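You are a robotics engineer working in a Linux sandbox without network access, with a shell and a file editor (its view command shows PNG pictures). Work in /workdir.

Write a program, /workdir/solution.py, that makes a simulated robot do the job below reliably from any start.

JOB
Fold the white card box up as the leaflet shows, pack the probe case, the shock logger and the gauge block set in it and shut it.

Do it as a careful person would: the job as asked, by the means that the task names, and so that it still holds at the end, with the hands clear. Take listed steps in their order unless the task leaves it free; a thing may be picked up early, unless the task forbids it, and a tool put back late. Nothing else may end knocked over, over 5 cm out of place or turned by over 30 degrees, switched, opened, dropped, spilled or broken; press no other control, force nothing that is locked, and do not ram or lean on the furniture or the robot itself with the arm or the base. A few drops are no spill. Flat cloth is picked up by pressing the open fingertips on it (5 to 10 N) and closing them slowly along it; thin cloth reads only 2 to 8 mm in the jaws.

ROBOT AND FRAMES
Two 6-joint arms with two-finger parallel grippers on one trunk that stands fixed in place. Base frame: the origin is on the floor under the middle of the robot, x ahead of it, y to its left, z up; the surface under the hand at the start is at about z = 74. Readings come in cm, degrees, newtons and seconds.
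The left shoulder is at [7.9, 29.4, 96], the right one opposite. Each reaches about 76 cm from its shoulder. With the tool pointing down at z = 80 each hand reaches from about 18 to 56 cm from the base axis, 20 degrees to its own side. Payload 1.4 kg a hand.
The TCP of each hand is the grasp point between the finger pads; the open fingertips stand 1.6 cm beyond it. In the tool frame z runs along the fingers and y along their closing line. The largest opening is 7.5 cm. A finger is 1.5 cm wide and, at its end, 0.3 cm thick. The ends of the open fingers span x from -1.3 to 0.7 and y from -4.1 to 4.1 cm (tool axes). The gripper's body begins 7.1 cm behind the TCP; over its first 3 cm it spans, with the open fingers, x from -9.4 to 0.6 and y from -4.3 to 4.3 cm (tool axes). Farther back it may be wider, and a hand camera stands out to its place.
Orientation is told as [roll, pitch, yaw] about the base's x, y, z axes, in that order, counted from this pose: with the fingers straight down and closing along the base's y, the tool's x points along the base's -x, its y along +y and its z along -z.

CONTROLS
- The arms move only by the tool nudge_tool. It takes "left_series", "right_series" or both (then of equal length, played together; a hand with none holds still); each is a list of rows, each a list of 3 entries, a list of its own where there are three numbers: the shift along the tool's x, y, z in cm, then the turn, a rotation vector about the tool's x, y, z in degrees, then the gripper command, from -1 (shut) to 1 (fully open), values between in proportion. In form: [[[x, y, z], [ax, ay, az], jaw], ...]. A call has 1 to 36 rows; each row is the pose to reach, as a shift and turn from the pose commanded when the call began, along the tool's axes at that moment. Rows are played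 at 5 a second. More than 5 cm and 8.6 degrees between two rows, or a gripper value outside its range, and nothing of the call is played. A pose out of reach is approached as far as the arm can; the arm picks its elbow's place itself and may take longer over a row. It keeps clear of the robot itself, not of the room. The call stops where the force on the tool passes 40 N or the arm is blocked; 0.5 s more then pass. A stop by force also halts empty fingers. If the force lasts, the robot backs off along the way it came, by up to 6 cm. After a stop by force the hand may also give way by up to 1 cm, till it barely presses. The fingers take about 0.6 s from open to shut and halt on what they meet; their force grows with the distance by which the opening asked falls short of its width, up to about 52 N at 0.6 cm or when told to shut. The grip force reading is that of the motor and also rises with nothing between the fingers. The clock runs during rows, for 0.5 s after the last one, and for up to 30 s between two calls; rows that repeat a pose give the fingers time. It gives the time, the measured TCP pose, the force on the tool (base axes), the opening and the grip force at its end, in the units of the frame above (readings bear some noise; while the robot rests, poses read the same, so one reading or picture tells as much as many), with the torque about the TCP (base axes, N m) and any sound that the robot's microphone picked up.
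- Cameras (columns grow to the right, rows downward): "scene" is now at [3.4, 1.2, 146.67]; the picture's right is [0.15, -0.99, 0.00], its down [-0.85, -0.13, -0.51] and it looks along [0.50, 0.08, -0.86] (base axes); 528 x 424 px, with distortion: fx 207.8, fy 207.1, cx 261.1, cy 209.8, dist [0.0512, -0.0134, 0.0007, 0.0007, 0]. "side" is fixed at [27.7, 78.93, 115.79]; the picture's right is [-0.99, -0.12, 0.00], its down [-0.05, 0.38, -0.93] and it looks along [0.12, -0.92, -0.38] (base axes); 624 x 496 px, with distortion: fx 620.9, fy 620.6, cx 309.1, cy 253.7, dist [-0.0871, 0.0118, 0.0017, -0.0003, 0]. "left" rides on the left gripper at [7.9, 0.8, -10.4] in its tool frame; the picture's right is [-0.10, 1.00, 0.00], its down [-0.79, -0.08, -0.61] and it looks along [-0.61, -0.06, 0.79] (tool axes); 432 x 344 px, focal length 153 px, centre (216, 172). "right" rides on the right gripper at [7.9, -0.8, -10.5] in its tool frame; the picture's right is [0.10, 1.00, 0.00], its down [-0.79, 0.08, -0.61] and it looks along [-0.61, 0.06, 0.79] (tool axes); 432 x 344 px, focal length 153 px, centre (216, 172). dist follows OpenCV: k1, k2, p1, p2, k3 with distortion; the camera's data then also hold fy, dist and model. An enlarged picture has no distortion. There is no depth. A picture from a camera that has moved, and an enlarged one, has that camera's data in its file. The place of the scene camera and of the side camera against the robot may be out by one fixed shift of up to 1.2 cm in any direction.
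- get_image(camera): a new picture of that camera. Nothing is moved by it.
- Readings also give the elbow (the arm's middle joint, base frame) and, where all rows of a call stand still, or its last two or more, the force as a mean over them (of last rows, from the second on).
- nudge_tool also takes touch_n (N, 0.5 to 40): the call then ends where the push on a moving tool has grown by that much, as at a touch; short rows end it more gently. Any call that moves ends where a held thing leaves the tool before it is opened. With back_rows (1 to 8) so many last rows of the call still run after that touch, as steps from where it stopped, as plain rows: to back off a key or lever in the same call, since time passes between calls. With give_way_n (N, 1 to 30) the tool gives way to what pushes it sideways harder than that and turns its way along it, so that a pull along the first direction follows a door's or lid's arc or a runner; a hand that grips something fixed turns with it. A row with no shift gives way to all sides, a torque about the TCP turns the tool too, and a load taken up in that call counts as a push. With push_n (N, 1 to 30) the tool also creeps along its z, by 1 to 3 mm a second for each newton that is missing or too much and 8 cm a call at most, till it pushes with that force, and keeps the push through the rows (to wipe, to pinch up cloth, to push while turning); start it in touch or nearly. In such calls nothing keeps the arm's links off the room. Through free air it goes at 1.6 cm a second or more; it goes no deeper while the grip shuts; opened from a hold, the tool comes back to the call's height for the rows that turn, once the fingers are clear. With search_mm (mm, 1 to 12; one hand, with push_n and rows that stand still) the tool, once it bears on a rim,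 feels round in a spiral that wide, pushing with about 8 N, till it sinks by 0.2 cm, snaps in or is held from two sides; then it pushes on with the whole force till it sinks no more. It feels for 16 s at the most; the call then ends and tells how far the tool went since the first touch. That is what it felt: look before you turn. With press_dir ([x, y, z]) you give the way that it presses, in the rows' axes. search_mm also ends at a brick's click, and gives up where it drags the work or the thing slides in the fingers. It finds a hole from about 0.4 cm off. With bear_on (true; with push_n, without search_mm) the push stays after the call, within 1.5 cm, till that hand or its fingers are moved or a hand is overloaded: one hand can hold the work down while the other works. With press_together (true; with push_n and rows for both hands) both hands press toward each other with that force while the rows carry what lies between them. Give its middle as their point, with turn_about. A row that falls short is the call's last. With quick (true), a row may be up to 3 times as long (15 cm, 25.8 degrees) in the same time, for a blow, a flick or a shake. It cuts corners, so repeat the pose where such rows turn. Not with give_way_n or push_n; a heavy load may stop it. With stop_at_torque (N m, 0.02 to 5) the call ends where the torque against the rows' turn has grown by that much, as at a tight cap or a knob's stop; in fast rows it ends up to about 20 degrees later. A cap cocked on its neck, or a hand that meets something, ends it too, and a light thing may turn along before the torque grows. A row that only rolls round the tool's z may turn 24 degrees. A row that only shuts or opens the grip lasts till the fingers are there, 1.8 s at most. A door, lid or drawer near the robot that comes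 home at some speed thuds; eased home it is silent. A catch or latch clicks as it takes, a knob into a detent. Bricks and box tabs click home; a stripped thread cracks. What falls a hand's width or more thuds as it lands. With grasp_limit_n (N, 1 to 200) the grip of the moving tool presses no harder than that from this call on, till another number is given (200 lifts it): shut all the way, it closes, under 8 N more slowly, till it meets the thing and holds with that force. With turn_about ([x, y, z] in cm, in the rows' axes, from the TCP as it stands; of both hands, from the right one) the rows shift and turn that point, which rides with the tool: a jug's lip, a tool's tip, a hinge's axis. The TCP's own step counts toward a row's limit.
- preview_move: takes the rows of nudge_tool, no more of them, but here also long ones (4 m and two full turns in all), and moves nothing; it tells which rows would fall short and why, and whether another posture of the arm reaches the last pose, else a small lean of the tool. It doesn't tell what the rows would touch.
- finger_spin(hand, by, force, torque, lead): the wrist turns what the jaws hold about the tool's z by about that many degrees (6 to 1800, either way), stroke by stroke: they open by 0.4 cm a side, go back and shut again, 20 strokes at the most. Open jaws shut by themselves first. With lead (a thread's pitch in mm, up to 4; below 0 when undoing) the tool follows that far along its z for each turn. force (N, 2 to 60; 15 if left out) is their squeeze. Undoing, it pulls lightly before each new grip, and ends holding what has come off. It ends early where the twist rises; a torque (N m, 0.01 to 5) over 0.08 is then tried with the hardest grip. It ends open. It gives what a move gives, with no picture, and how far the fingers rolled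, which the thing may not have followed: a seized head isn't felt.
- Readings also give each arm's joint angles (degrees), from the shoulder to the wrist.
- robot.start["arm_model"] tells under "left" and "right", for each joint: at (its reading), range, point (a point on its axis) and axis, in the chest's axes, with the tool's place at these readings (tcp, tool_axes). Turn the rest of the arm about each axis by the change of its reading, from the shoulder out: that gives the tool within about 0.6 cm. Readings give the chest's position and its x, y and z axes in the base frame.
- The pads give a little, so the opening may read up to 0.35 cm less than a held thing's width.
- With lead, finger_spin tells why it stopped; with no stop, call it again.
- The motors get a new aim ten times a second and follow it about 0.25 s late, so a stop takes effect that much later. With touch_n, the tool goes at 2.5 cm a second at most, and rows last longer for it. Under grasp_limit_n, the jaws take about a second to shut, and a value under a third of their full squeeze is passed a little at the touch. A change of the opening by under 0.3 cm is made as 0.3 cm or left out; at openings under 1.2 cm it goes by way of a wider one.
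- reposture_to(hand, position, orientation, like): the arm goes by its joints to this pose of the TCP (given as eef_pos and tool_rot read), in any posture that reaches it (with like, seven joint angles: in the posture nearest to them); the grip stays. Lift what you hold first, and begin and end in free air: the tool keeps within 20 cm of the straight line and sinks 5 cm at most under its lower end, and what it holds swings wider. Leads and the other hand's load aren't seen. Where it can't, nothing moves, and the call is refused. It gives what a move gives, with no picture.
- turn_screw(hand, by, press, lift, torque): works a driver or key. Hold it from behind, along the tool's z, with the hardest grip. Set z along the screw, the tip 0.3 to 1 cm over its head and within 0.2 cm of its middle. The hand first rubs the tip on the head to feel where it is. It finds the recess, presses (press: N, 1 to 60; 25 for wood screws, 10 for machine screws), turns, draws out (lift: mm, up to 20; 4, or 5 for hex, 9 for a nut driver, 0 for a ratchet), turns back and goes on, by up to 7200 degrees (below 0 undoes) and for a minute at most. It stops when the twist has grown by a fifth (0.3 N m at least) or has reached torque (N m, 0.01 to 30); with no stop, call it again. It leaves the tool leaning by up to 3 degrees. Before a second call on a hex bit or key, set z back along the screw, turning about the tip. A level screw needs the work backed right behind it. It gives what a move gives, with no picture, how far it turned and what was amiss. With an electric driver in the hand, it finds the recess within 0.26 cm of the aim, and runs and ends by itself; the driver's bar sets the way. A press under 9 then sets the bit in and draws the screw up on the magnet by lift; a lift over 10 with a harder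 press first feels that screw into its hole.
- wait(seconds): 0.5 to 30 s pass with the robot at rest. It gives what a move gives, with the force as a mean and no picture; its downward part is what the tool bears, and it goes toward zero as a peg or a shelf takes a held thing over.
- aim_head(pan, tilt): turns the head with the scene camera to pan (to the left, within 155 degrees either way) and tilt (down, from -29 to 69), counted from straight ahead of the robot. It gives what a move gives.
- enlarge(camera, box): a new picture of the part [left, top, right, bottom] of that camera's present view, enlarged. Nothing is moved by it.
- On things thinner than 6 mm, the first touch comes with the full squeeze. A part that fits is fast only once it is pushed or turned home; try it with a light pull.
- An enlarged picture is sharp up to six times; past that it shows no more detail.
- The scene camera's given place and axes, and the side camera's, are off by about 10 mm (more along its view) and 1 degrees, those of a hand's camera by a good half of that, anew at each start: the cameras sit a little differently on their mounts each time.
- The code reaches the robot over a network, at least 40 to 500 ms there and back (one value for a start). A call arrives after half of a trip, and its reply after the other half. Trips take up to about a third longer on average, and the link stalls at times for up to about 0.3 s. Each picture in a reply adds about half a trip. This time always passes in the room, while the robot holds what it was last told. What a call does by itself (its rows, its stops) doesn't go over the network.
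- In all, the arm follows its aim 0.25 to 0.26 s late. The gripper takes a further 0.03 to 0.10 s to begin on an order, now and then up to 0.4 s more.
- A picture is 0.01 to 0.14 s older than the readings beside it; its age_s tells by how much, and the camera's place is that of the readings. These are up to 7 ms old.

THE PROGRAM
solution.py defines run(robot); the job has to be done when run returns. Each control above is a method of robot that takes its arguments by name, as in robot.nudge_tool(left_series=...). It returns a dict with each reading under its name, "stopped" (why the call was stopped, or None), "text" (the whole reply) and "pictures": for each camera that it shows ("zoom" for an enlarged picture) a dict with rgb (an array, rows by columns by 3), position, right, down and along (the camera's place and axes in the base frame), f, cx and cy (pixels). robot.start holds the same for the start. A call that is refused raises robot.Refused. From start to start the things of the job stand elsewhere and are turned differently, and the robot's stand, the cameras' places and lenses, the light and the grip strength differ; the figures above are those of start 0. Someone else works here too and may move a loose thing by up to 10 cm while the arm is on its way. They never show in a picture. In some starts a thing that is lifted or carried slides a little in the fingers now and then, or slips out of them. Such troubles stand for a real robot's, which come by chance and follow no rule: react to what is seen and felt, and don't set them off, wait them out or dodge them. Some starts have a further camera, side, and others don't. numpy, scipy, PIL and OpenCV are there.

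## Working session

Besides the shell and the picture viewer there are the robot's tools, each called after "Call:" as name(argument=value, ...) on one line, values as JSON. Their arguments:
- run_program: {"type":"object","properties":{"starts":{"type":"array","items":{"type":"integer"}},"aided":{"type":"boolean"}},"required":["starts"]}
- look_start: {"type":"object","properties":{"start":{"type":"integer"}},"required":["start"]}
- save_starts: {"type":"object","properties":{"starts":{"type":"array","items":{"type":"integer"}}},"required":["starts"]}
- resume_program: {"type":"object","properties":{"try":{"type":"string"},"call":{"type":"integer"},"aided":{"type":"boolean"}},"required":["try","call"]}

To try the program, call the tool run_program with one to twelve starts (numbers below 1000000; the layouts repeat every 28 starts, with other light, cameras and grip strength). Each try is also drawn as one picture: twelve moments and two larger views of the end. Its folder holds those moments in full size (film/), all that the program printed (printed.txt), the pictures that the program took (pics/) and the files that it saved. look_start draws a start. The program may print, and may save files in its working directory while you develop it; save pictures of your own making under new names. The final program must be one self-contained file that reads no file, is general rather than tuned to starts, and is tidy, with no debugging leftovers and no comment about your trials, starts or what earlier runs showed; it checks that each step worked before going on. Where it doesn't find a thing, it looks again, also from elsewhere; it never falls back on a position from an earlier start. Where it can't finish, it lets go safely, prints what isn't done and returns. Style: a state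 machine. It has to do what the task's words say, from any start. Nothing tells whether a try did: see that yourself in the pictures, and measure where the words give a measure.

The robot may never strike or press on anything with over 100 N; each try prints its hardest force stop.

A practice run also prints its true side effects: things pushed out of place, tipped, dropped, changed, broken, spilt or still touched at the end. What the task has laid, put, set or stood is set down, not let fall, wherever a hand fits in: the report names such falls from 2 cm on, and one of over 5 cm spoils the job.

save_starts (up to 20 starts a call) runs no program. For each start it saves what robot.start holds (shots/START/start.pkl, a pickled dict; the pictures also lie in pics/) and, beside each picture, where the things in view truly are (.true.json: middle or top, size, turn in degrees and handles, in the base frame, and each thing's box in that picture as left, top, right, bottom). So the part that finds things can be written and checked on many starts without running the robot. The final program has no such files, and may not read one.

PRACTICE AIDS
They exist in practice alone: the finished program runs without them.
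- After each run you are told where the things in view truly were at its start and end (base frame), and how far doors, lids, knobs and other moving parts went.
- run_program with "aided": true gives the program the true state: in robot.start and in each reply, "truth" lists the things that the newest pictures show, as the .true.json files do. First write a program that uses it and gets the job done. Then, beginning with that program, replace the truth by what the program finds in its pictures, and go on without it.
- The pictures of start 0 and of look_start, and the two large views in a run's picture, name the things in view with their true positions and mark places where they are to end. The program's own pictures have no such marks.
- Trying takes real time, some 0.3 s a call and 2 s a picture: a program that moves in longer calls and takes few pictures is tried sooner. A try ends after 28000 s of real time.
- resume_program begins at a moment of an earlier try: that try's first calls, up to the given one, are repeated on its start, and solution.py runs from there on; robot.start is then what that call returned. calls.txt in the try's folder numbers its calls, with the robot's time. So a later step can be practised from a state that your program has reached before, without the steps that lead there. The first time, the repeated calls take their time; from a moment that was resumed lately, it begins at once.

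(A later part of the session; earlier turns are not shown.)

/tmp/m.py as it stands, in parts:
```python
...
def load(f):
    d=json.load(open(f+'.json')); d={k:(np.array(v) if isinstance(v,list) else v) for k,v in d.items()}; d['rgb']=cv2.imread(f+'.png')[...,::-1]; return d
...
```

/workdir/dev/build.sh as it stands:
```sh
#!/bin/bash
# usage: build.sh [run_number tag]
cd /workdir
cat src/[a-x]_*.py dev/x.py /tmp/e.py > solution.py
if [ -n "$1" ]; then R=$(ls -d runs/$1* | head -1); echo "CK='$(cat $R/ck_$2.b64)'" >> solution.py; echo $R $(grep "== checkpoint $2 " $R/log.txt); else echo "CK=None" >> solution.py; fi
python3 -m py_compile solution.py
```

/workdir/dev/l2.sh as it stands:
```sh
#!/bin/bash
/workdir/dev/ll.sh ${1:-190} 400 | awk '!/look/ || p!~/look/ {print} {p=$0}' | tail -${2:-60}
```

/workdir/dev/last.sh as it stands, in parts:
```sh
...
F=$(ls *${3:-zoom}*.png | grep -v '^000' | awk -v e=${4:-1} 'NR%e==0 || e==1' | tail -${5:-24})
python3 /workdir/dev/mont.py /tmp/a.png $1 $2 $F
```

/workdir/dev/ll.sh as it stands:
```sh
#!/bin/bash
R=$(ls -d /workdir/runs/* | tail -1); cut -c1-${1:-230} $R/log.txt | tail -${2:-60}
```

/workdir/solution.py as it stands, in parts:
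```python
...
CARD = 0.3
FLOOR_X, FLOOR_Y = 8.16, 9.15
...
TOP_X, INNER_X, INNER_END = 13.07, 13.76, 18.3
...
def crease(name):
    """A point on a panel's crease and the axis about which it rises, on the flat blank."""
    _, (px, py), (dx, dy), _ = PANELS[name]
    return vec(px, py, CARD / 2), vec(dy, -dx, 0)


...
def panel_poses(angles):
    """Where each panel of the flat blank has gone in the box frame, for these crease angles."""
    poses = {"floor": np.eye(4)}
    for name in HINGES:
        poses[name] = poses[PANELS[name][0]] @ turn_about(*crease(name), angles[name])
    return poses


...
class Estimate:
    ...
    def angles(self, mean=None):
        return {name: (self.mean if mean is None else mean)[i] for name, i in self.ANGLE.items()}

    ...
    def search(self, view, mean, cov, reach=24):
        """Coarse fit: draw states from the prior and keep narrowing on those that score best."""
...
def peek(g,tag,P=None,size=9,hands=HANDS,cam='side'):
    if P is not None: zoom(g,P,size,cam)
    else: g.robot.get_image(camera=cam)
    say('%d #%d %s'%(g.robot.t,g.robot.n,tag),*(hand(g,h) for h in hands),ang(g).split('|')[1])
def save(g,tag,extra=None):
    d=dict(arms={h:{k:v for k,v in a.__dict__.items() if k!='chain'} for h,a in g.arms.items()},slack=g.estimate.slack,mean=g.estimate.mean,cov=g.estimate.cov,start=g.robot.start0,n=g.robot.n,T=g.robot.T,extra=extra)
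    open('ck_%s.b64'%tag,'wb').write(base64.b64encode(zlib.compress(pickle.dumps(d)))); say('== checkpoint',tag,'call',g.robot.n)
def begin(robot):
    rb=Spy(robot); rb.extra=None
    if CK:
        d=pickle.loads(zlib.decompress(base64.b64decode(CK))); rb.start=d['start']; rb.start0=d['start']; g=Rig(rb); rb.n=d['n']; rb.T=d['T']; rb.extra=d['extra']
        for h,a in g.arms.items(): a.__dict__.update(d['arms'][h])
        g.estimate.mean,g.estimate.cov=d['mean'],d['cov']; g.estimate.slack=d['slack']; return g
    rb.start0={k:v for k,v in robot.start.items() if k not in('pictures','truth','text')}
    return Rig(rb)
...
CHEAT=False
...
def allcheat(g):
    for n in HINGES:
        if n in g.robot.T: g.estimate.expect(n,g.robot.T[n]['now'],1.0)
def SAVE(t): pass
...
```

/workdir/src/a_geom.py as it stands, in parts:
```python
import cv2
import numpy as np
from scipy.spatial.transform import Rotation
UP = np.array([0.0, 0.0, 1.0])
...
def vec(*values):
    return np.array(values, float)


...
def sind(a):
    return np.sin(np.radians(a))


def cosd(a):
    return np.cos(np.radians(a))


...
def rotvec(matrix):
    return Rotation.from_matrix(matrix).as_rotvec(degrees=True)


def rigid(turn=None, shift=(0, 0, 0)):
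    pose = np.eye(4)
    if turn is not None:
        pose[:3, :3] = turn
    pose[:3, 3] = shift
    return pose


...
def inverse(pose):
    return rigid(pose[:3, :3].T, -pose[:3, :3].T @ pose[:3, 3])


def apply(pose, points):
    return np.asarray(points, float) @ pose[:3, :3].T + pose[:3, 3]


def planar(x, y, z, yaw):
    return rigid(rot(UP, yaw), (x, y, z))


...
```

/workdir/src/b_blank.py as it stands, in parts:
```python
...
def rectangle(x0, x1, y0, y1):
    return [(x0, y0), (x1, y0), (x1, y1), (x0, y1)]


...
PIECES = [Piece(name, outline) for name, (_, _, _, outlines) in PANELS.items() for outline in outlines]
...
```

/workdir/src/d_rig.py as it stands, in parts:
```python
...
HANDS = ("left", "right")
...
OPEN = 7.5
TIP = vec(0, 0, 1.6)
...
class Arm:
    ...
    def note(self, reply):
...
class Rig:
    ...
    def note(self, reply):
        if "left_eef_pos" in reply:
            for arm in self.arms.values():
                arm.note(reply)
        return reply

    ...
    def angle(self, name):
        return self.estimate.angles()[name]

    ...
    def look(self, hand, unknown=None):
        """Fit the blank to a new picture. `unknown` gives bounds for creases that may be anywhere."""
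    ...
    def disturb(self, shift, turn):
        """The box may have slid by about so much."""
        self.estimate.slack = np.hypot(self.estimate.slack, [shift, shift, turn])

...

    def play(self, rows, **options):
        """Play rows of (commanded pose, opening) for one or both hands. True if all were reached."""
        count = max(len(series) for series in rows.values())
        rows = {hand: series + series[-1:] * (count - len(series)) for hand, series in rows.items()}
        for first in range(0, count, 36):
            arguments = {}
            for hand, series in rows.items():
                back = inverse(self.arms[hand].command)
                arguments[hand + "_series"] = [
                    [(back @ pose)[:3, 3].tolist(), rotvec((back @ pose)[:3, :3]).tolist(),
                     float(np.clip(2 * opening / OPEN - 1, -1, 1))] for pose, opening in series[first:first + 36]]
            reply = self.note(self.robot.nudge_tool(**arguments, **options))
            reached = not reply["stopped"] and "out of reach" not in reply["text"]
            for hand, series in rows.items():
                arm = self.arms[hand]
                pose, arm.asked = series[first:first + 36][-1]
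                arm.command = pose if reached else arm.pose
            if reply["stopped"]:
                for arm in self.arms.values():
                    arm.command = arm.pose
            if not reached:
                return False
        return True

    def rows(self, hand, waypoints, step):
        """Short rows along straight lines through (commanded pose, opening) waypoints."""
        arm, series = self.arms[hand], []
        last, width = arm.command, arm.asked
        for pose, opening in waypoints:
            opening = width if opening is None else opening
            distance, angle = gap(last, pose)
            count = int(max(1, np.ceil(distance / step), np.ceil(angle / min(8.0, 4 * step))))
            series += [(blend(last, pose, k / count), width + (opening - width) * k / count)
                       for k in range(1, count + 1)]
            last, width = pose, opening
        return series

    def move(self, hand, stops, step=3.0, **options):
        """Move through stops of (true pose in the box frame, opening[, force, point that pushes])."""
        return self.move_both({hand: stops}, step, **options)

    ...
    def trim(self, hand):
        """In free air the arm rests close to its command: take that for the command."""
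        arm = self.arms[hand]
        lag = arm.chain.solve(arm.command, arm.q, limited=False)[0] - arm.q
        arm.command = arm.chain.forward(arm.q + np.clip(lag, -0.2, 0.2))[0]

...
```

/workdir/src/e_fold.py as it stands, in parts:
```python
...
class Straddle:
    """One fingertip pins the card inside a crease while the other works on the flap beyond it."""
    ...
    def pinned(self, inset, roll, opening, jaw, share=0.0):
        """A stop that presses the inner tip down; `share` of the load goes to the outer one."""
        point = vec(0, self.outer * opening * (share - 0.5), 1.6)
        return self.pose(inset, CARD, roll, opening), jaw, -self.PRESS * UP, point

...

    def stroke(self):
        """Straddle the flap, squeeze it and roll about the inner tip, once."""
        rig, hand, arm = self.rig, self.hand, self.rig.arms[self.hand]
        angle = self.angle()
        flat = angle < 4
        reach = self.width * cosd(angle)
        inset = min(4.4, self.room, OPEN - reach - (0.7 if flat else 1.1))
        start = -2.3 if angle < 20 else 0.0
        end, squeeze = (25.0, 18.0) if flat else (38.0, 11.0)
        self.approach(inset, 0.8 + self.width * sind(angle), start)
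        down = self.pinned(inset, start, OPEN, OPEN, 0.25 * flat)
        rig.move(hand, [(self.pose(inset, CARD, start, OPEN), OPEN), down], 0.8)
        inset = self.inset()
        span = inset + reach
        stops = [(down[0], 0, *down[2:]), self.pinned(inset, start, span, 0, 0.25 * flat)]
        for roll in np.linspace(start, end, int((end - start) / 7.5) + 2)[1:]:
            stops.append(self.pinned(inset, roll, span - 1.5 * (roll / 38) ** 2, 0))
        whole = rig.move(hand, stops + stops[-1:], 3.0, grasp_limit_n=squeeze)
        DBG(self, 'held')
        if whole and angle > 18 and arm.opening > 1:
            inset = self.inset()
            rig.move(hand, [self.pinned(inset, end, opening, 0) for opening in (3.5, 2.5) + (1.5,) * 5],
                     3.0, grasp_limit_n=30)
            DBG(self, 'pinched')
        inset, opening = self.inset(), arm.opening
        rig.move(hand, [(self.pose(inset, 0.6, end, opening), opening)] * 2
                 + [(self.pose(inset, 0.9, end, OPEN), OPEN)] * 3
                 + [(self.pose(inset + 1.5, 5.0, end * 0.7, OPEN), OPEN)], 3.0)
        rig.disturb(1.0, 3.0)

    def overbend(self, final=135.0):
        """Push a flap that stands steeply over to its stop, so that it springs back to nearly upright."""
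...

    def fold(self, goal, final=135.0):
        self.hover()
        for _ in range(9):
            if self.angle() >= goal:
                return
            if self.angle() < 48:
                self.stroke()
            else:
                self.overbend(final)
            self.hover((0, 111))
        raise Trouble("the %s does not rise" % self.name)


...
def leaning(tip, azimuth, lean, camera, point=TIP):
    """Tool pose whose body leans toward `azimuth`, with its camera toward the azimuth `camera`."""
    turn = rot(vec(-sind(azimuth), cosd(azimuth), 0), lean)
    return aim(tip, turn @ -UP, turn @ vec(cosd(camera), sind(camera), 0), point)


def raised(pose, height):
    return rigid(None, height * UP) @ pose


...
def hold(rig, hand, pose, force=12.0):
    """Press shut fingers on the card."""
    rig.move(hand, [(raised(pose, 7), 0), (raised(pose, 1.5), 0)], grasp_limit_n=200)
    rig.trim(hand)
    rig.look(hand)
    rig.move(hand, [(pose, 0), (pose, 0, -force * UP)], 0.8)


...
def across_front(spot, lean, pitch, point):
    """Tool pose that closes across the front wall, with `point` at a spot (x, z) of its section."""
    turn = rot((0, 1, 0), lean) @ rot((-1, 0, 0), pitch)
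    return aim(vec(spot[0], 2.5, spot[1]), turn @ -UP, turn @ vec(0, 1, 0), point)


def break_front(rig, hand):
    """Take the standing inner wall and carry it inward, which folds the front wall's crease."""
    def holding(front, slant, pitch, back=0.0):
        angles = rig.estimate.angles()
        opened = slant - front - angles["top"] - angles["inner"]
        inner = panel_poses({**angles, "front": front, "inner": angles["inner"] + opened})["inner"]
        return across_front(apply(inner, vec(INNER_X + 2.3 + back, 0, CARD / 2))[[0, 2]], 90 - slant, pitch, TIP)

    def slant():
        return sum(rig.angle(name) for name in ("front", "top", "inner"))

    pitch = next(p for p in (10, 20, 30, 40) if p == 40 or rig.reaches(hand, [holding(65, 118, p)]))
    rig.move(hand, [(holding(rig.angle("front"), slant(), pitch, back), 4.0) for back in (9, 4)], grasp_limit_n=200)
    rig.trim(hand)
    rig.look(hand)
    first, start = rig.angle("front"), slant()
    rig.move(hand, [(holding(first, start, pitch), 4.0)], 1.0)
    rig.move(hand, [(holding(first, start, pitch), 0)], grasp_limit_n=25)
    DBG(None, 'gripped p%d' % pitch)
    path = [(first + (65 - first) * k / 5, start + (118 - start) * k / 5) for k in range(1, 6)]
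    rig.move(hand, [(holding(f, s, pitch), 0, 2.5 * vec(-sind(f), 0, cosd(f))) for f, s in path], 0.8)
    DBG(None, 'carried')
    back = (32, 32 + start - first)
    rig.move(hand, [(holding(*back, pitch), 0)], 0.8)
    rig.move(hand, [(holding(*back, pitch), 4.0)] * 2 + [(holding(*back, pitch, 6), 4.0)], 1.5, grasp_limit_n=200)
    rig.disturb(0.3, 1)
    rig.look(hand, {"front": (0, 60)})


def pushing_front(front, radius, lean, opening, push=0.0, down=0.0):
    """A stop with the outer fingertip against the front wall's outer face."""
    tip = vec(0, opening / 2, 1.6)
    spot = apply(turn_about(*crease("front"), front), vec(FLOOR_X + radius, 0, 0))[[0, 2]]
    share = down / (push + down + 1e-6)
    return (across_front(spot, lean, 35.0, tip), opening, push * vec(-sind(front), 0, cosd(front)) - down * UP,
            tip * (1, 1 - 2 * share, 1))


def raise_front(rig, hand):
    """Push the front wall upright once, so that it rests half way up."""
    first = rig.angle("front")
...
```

```bash
cd /workdir && python3 - <<'E'
s=open('src/a_geom.py').read()
s=s.replace("import cv2\n","import re\n\nimport cv2\n",1)
open('src/a_geom.py','w').write(s)
s=open('src/d_rig.py').read()
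a=s.index("    def play(self"); b=s.index("    def rows(self")
s=s[:a]+'''    def play(self, rows, carrying=False, **options):
        """Play rows of (commanded pose, opening) for one or both hands. True if all were reached.

        Card that slips from between the fingers stops a call and with it the other hand's push;
        unless something is being carried, both are taken up again."""
        for _ in range(12):
            count = max(len(series) for series in rows.values())
            rows = {hand: series + series[-1:] * (count - len(series)) for hand, series in rows.items()}
            arguments = {}
            for hand, series in rows.items():
                back = inverse(self.arms[hand].command)
                arguments[hand + "_series"] = [
                    [(back @ pose)[:3, 3].tolist(), rotvec((back @ pose)[:3, :3]).tolist(),
                     float(np.clip(2 * opening / OPEN - 1, -1, 1))] for pose, opening in series[:36]]
            reply = self.note(self.robot.nudge_tool(**arguments, **options))
            halt = re.search(r"stopped in row (\\d+)", reply["text"])
            done = int(halt.group(1)) if halt else min(count, 36)
            for hand, series in rows.items():
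                self.arms[hand].command, self.arms[hand].asked = series[min(done, count) - 1]
            wanted = {hand: [(arm.command, arm.asked)] for hand, arm in self.arms.items()}
            fell_short = [hand for hand in HANDS if hand + " hand out of reach" in reply["text"]]
            for hand in HANDS if reply["stopped"] else fell_short:
                self.arms[hand].command = self.arms[hand].pose
            if fell_short or reply["stopped"] and (carrying or "left the tool" not in reply["text"]):
                return False
            if reply["stopped"]:
                rows = {hand: self.rows(hand, wanted[hand] + rows.get(hand, [])[done:], 4.0) for hand in HANDS}
            elif done < count:
                rows = {hand: series[done:] for hand, series in rows.items()}
            else:
                return True
        return False

'''+s[b:]
open('src/d_rig.py','w').write(s)

s=open('src/e_fold.py').read()
s=s.replace('''    def stroke(self):
        """Straddle''','''    def stroke(self, least=0.0):
        """Straddle''')
s=s.replace("stops = [(down[0], 0, *down[2:]), self.pinned(inset, start, span, 0, 0.25 * flat)]","stops = [(down[0], least, *down[2:]), self.pinned(inset, start, span, least, 0.25 * flat)]")
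s=s.replace("span - 1.5 * (roll / 38) ** 2, 0))","span - 1.5 * (roll / 38) ** 2, least))")
s=s.replace("if whole and angle > 18 and arm.opening > 1:","if whole and not least and angle > 18 and arm.opening > 1:")
s=s.replace("def fold(self, goal, final=135.0):","def fold(self, goal, least=0.0):").replace("self.stroke()","self.stroke(least)").replace("self.overbend(final)","self.overbend()")
a=s.index("def break_front")
s=s[:a]+'''def break_front(rig, hand):
    """Take the raised inner wall and carry it inward, which folds the front wall's crease."""
    def holding(front, hook, back=0.0):
        inner = panel_poses({**rig.estimate.angles(), "front": front, "top": 6.0, "inner": hook - 6})["inner"]
        return across_front(apply(inner, vec(INNER_X + 2.3 + back, 0, CARD / 2))[[0, 2]], 90 - front - hook, 40, TIP)

    first = rig.angle("front")
    start = max(rig.angle("top") + rig.angle("inner"), 52 - first)
    rig.move(hand, [(raised(holding(first, start, 5), 6), 4.6), (holding(first, start, 4.5), 4.6)], grasp_limit_n=200)
    rig.trim(hand)
    rig.look(hand)
    rig.move(hand, [(holding(first, start), 4.6)], 1.0)
    DBG(None, 'around')
    rig.move(hand, [(holding(first, start), 0)], grasp_limit_n=25)
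    DBG(None, 'gripped')
    rig.move(hand, [(holding(front, start), 0, 3 * vec(-sind(front), 0, cosd(front))) for front in (15, 30, 45, 60, 70)], 0.8)
    DBG(None, 'carried')
    rig.move(hand, [(holding(38, start - 15), 0)], 0.8)
    rig.move(hand, [(holding(38, start - 15), 4.6)] * 2 + [(holding(38, start - 15, 6), 4.6)], 1.5, grasp_limit_n=200)
    rig.disturb(0.3, 1)
    rig.look(hand, {"front": (0, 60)})


def roll_front(rig, hand):
    """Raise the front wall and roll its inner wall over the ears with one fingertip, backed by the other."""
    def rolling(front, top, inner, low, off, push, press):
        poses = panel_poses({**rig.estimate.angles(), "front": front, "top": top, "inner": inner})
        spot = apply(poses["inner"], vec(INNER_X + 3.4, 0, 0))[[0, 2]]
        way = spot - apply(poses["front"], vec(FLOOR_X + low, 0, -off))[[0, 2]]
        opening, lean = min(np.linalg.norm(way), 4.8), min(np.degrees(np.arctan2(way[1], -way[0])), 58)
        tip = vec(0, -opening / 2, 1.6)
        return across_front(spot, lean, 25, tip), opening, vec(-push, 0, -press), tip

    start, jaw = rolling(*(rig.angle(name) for name in ("front", "top", "inner")), 2.9, 0, 0, 0)[:2]
    rig.move(hand, [(rigid(None, (4, 0, 5)) @ start, jaw), (rigid(None, (3, 0, 0)) @ start, jaw)], grasp_limit_n=200)
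    rig.trim(hand)
    rig.look(hand)
    rig.move(hand, [(start, jaw)], 0.8)
    for a in ((50, 6, 45, 2.9, 0, 1.5, 0), (68, 6, 55, 2.9, 0, 2.5, 0.5), (80, 8, 68, 2.9, 0, 3, 1.5),
              (83, 8, 85, 2.9, 0, 2, 4), (83, 8, 92, 2.9, 0.2, 1, 8), (76, 10, 99, 2.7, 0.6, 0, 11), (72, 16, 106, 2.4, 0.6, 0, 11),
              (78, 25, 105, 2.2, 0.3, 0, 10), (84, 35, 103, 2.0, 0, 0, 9), (86, 48, 102, 1.8, 0, 0, 8), (88, 60, 100, 1.7, 0, 0, 7),
              (89, 75, 95, 1.5, 0, 0, 5), (90, 90, 90, 1.4, 0, 0, 4)):
        stop = rolling(*a)
        rig.move(hand, [stop] * 2, 0.5)
        DBG(None, 'F%d h%d' % (a[0], a[1] + a[2]))
    SAVE('rolled', stop)
    rig.move(hand, [(stop[0], 0, -8 * UP)] * 3)
    DBG(None, 'shut')
    SAVE('shut', stop)
    rig.move(hand, [(stop[0], OPEN)] * 4 + [(raised(stop[0], 7), OPEN)], 1.5)
    DBG(None, 'free')
'''
open('src/e_fold.py','w').write(s)
E
cat > /tmp/e.py <<'E'
def run(robot):
    global DBG,CHEAT,SAVE
    g=begin(robot); rb=g.robot; CHEAT=True; allcheat(g); SAVE=lambda t,x=None: save(g,t,x)
    DBG=lambda s,t: peek(g,t,None,11,['right'])
    Straddle(g,'right','top',1.5,5.23,[0,1,0],pitch=10,room=3.8).fold(24,3.8)
    hold(g,'right',leaning(vec(-5,0,CARD),180,48,120),18)
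    save(g,'hold')
    DBG=lambda s,t: peek(g,t,vec(10,0,4),12,['left'])
    break_front(g,'left')
    save(g,'broken')
    roll_front(g,'left')
    save(g,'front')
E
grep -n "ears" runs/039_start0/solution.py | tail -3; sed -n '/^def run/,$p' runs/039_start0/solution.py | cut -c1-200; sed -n '/^def run/,$p' runs/040_start0/solution.py | cut -c1-200; dev/build.sh 039 ears
```

```text
537:    """Share of the expected edges that the picture bears out, and their amount."""
1045:    save(g,'ears')
def run(robot):
    global DBG
    g=begin(robot); rb=g.robot
    DBG=lambda s,t: peek(g,t,vec(9,0,2),12,['left'])
    az=bearing(g,'left',vec(10,0,0))[0]
    fold_ear(g,'left','front ear+',leaning([0,0,0],25,38,25))
    fold_ear(g,'left','front ear-',leaning([0,0,0],az,38,az))
    g.move('left',[(inverse(g.box())@aim([26,30,95],-UP,[-1,0,0]),0)])
    p=g.local('right'); g.move('right',[(raised(p,9),0)])
    save(g,'ears')
    DBG=lambda s,t: peek(g,t,vec(11,0,2),8,['right'])
    Straddle(g,'right','top',1.5,5.23,[0,1,0],pitch=10,room=3.8).fold(76,150)
    save(g,'hook')
CK='eJztfHlcTN8bf9GCKMunjVZZIhKlJDnToqRCu1Jqqqlpm8lMoxVpQRn7oKwVIVs7Ic5I2WWJoiRZspMtywf9pnnunZIsff76/V6/7/1Dd+5Z7nPe53nez3JmxEtsOGorJrwW8rS5ElRWGJsnvAulBUTAHYMaRuMRD7gyYUwOI8KbTQ9q+6TA4ISFR+t6+zFZNN0w
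def run(robot):
    global DBG,CHEAT
    g=begin(robot); rb=g.robot; CHEAT=True; allcheat(g)
    DBG=lambda s,t: peek(g,t,vec(9,0,3),9,['right'])
    g.look('right')
    tilt_front(g,'right')
    hold(g,'right',leaning([-5,0,CARD],180,35,120))
    save(g,'tilt')
    DBG=lambda s,t: peek(g,t,vec(9,0,3),11,['left'])
    roll_front(g,'left')
    save(g,'front')
CK='eJztXHk8VN/ft0W0qLRISIvKEmmxhTOyJ8ouCoNhrIMZ0YrSPqLoK62UEm20iEpnIpUWLVqkTaWVLC2+qegZ93PvkLR4nn+e5/X87h+5M2e557w/n8/7s5w7xYpt9rIWIq6lKRO4YvSIEHYKcRfM8OPAXSg9hJFCfsHtE8KKDOV4spkB7Z+GhkaGhC3U8PRhRTA0
runs/039_start0 == checkpoint ears call 146
```

Call:
resume_program(try="039_start0", call=146, aided=true)

```text
start 0: the program crashed; ended at 349 s after 35 calls; force stops 0; side effects: cal box is still touched; cal box inner is still touched; picture: runs/054_start0/film.png
truly, at the start (base frame, cm): white card box middle [39.1, -13.5, 74.1], turned 180.0 degrees; probe case middle [40.9, 23.1, 75.4], turned -91.0 degrees; white card box inside top [39.1, -13.7, 74.3], turned 180.0 degrees; shock logger middle [33.2, 22.9, 75.4], turned -84.0 degrees; gauge block set middle [48.6, 23.4, 75.3], turned -86.0 degrees; white card box right front ear middle [27.6, -2.6, 74.1], turned to -0.0 degrees (shut 90.0, open 0.0); white card box right side middle [27.5, -13.4, 74.1], turned to 0.0 degrees (shut 90.0, open 0.0); white card box front wall middle [39.2, -2.9, 74.1], turned to -0.0 degrees (shut 90.0, open 0.0); white card box wall top middle [39.2, -0.1, 74.1], turned to -0.0 degrees (shut 90.0, open 0.0); goods tray middle [40.9, 23.1, 74.5], turned -88.0 degrees; white card box inner wall middle [39.2, 2.7, 74.1], turned to 0.0 degrees (shut 90.0, open 0.0); white card box right back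 ear middle [27.4, -24.0, 74.1], turned to 0.0 degrees (shut 90.0, open 0.0); white card box back wall middle [39.0, -24.1, 74.1], turned to -0.0 degrees (shut 90.0, open 0.0); white card box left front ear middle [50.8, -2.8, 74.1], turned to -0.0 degrees (shut 90.0, open 0.0); white card box left side middle [50.7, -13.6, 74.1], turned to 0.0 degrees (shut 90.0, open 0.0); white card box right lid wing middle [28.3, -34.4, 74.1], turned to 0.0 degrees (shut 90.0, open 0.0)
truly, at the end (base frame, cm): white card box middle [41.3, -17.6, 74.1], turned -180.0 degrees; probe case middle [40.9, 23.1, 75.4], turned -91.0 degrees; white card box inside top [41.3, -17.8, 74.3], turned -180.0 degrees; shock logger middle [33.2, 22.9, 75.4], turned -84.0 degrees; gauge block set middle [48.6, 23.4, 75.3], turned -86.0 degrees; white card box inner wall middle [41.2, -2.4, 76.2], turned to 41.8 degrees (shut 90.0, open 0.0); white card box back wall middle [41.3, -28.2, 74.1], turned to 0.1 degrees (shut 90.0, open 0.0); white card box wall top middle [41.2, -4.2, 74.2], turned to 9.5 degrees (shut 90.0, open 0.0); white card box front wall middle [41.2, -7.0, 74.2], turned to 0.1 degrees (shut 90.0, open 0.0); white card box right front ear middle [34.2, -9.1, 77.2], turned to 75.9 degrees (shut 90.0, open 0.0); white card box left back ear middle [51.2, -28.1, 76.5], turned to -0.2 degrees (shut 90.0, open 0.0); white card box right back ear middle [31.5, -28.2, 76.5], turned to -0.7 degrees (shut 90.0, open 0.0); white card box left side middle [51.1, -17.6, 76.5], turned to 73.2 degrees (shut 90.0, open 0.0); white card box right side middle [31.5, -17.6, 76.5], turned to 75.7 degrees (shut 90.0, open 0.0); white card box left front ear middle [48.5, -8.8, 77.3], turned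 to 70.6 degrees (shut 90.0, open 0.0); white card box lid middle [41.3, -38.3, 74.2], turned to -0.1 degrees (shut 90.0, open 0.0)
truly, parts that move: white card box right front ear turns from 90 (shut) to 0 (open) degrees: -0 at the start, -0 to 76.7 on the way, 75.9 at the end; white card box right side turns from 90 (shut) to 0 (open) degrees: 0 at the start, 0 to 75.7 on the way, 75.7 at the end; white card box front wall turns from 90 (shut) to 0 (open) degrees: -0 at the start, -0.2 to 0.1 on the way, 0.1 at the end; white card box wall top turns from 90 (shut) to 0 (open) degrees: -0 at the start, -0 to 12.4 on the way, 9.5 at the end; white card box inner wall turns from 90 (shut) to 0 (open) degrees: 0 at the start, 0 to 54.9 on the way, 41.8 at the end; white card box right back ear turns from 90 (shut) to 0 (open) degrees: 0 at the start, -0.8 to 0 on the way, -0.7 at the end; white card box back wall turns from 90 (shut) to 0 (open) degrees: -0 at the start, -0 to 0.1 on the way, 0.1 at the end; white card box left front ear turns from 90 (shut) to 0 (open) degrees: -0 at the start, -0 to 71.4 on the way, 70.6 at the end
Traceback (most recent call last):
  File "solution.py", line 1167, in run
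    break_front(g,'left')
    ~~~~~~~~~~~^^^^^^^^^^
  File "solution.py", line 1041, in break_front
    rig.move(hand, [(holding(front, start), 0, 3 * vec(-sind(front), 0, cosd(front))) for front in (15, 30, 45, 60, 70)], 0.8)
    ~~~~~~~~^^^^^^^^^^^^^^^^^^^^^^^^^^^^^^^^^^^^^^^^^^^^^^^^^^^^^^^^^^^^^^^^^^^^^^^^^^^^^^^^^^^^^^^^^^^^^^^^^^^^^^^^^^^^^^^^^^
  File "solution.py", line 759, in move
    return self.move_both({hand: stops}, step, **options)
           ~~~~~~~~~~~~~~^^^^^^^^^^^^^^^^^^^^^^^^^^^^^^^^
  File "solution.py", line 764, in move_both
    waypoints = [(self.order(hand, box @ pose, *([box[:3, :3] @ load[0], *load[1:]] if load else [])), opening)
                  ~~~~~~~~~~^^^^^^^^^^^^^^^^^^^^^^^^^^^^^^^^^^^^^^^^^^^^^^^^^^^^^^^^^^^^^^^^^^^^^^^^^
  File "solution.py", line 705, in order
    raise Trouble("the %s hand cannot reach %s" % (hand, pose[:3, 3].round()))
<run_path>.Trouble: the left hand cannot reach [ 38. -10.  82.]
```

```bash
cd /workdir && dev/l2.sh 170 60
```

```text
276 #148 look r m0.76/107 box 40.8 -14.5 y90 t0 (+0.2 +0.5 +1)| s+=76 fe+=77 s-=73 fe-=71
289 #153 held r tips [17.6  1.8  2.1] [13.8  1.7  0.2] w4.3 g10 F[ 5 -3  9]  T=9(0) I=23(0) s+=76 fe+=77 s-=73 fe-=71
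294 #156 look r m0.76/113 box 40.9 -14.7 y90 t0 (+0.1 +0.3 +1)| T=0(3) I=7(2) s+=76 fe+=77 s-=73 fe-=71
308 #161 held r tips [17.   2.2  2.9] [13.3  2.1 -0.1] w4.8 g2 F[ 3  0 16]  T=10(0) I=37(7) s+=76 fe+=76 s-=73 fe-=71
313 #164 look r m0.76/101 box 41.0 -16.1 y90 t0 (+0.3 +0.2 +2)| T=2(7) I=16(9) s+=76 fe+=76 s-=73 fe-=71
326 #169 held r tips [16.9  2.3  2.8] [13.2  2.2 -0.2] w4.7 g3 F[ 3 -1 11]  T=10(2) I=52(16) s+=76 fe+=76 s-=73 fe-=71
331 #172 look r m0.77/106 box 41.3 -17.6 y90 t0 (+0.3 +0.1 +2)| T=3(14) I=25(13) s+=76 fe+=76 s-=73 fe-=71
== checkpoint hold call 175
342 #177 look l m0.69/115 box 41.3 -17.6 y90 t0 (+0.2 -0.0 +1)| T=3 I=25 s+=76 fe+=76 s-=73 fe-=71
344 #179 around l tips [17.1  2.7  0.5] [13.5  2.6  3.3] w4.6 g0 F[2 2 0]  T=3 I=25 s+=76 fe+=76 s-=73 fe-=71
347 #181 gripped l tips [15.1  2.6  2. ] [15.   2.5  2.1] w0.2 g28 F[2 1 2]  T=10(3) I=42(25) s+=76 fe+=76 s-=73 fe-=71
```

```bash
cd /workdir && cat > /tmp/lay.py <<'E'
import json,glob,numpy as np,cv2
exec(open('src/a_geom.py').read()); exec(open('src/b_blank.py').read())
tiles=[]
for n in range(28):
    T={}
    for f in glob.glob('shots/%d/pics/*.true.json'%n):
        d=json.load(open(f)); d=d if isinstance(d,list) else d.get('things',d)
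        for t in d: T[t['name']]=t
    b=T['white card box']; tr=T['goods tray']; lf=T.get('leaflet')
    B=planar(*b['centre'][:2],0,b['yaw']-90)
    im=np.full((330,300,3),255,np.uint8)
    px=lambda p:(np.c_[150-2.6*(np.array(p)[:,1]+8),310-3.4*0-2.6*np.array(p)[:,0]*1.0-20]).astype(np.int32)
    for pc in PIECES: cv2.polylines(im,[px(apply(B,np.c_[pc.corners,0*pc.corners[:,0]]))],True,(0,0,0))
    def box(t,c):
        sx,sy=t['size'][:2]; P=planar(*t['centre'][:2],0,t['yaw']); cv2.polylines(im,[px(apply(P,[(x,y,0) for x,y in rectangle(-sx/2,sx/2,-sy/2,sy/2)]))],True,c)
    for k,t in T.items():
        if 'white card' not in k: box(t,(0,0,255) if 'leaf' in k else (0,140,0))
    for y in (30,-30): cv2.circle(im,tuple(px([(6,y)])[0].tolist()),4,(255,0,0),-1)
    for x in (20,40,60): cv2.line(im,*[tuple(p.tolist()) for p in px([(x,60),(x,-70)])],(220,220,220))
    cv2.putText(im,str(n),(5,75),0,.6,(0,0,0)); tiles.append(im[55:290])
    if n==0: print([ (k,t['size'],t['yaw']) for k,t in T.items() if 'white' not in k])
cv2.imwrite('/tmp/a.png',np.vstack([np.hstack(tiles[i*7:i*7+7]) for i in range(4)]))
E
python3 /tmp/lay.py
```

```text
[('probe case', [11.5, 3.4, 2.0], -91.0), ('shock logger', [7.5, 4.2, 2.0], -84.0), ('gauge block set', [7.0, 4.6, 1.9], -86.0), ('goods tray', [17.0, 25.0, 1.0], -88.0)]Traceback (most recent call last):
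  File "/tmp/lay.py", line 9, in <module>
    b=T['white card box']; tr=T['goods tray']; lf=T.get('leaflet')
                              ~^^^^^^^^^^^^^^
KeyError: 'goods tray'
```

View /tmp/a.png

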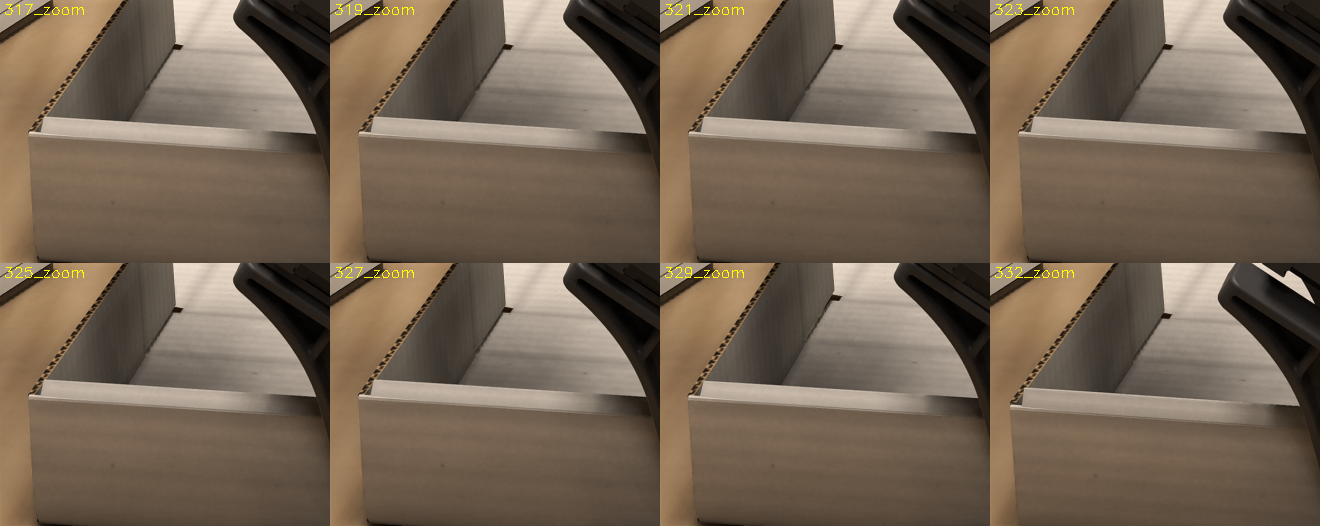

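```bash
cd /workdir && sed -i "s/; tr=T\['goods tray'\]; lf=T.get('leaflet')//" /tmp/lay.py && python3 /tmp/lay.py
```

```text
[('probe case', [11.5, 3.4, 2.0], -91.0), ('shock logger', [7.5, 4.2, 2.0], -84.0), ('gauge block set', [7.0, 4.6, 1.9], -86.0), ('goods tray', [17.0, 25.0, 1.0], -88.0)]
```

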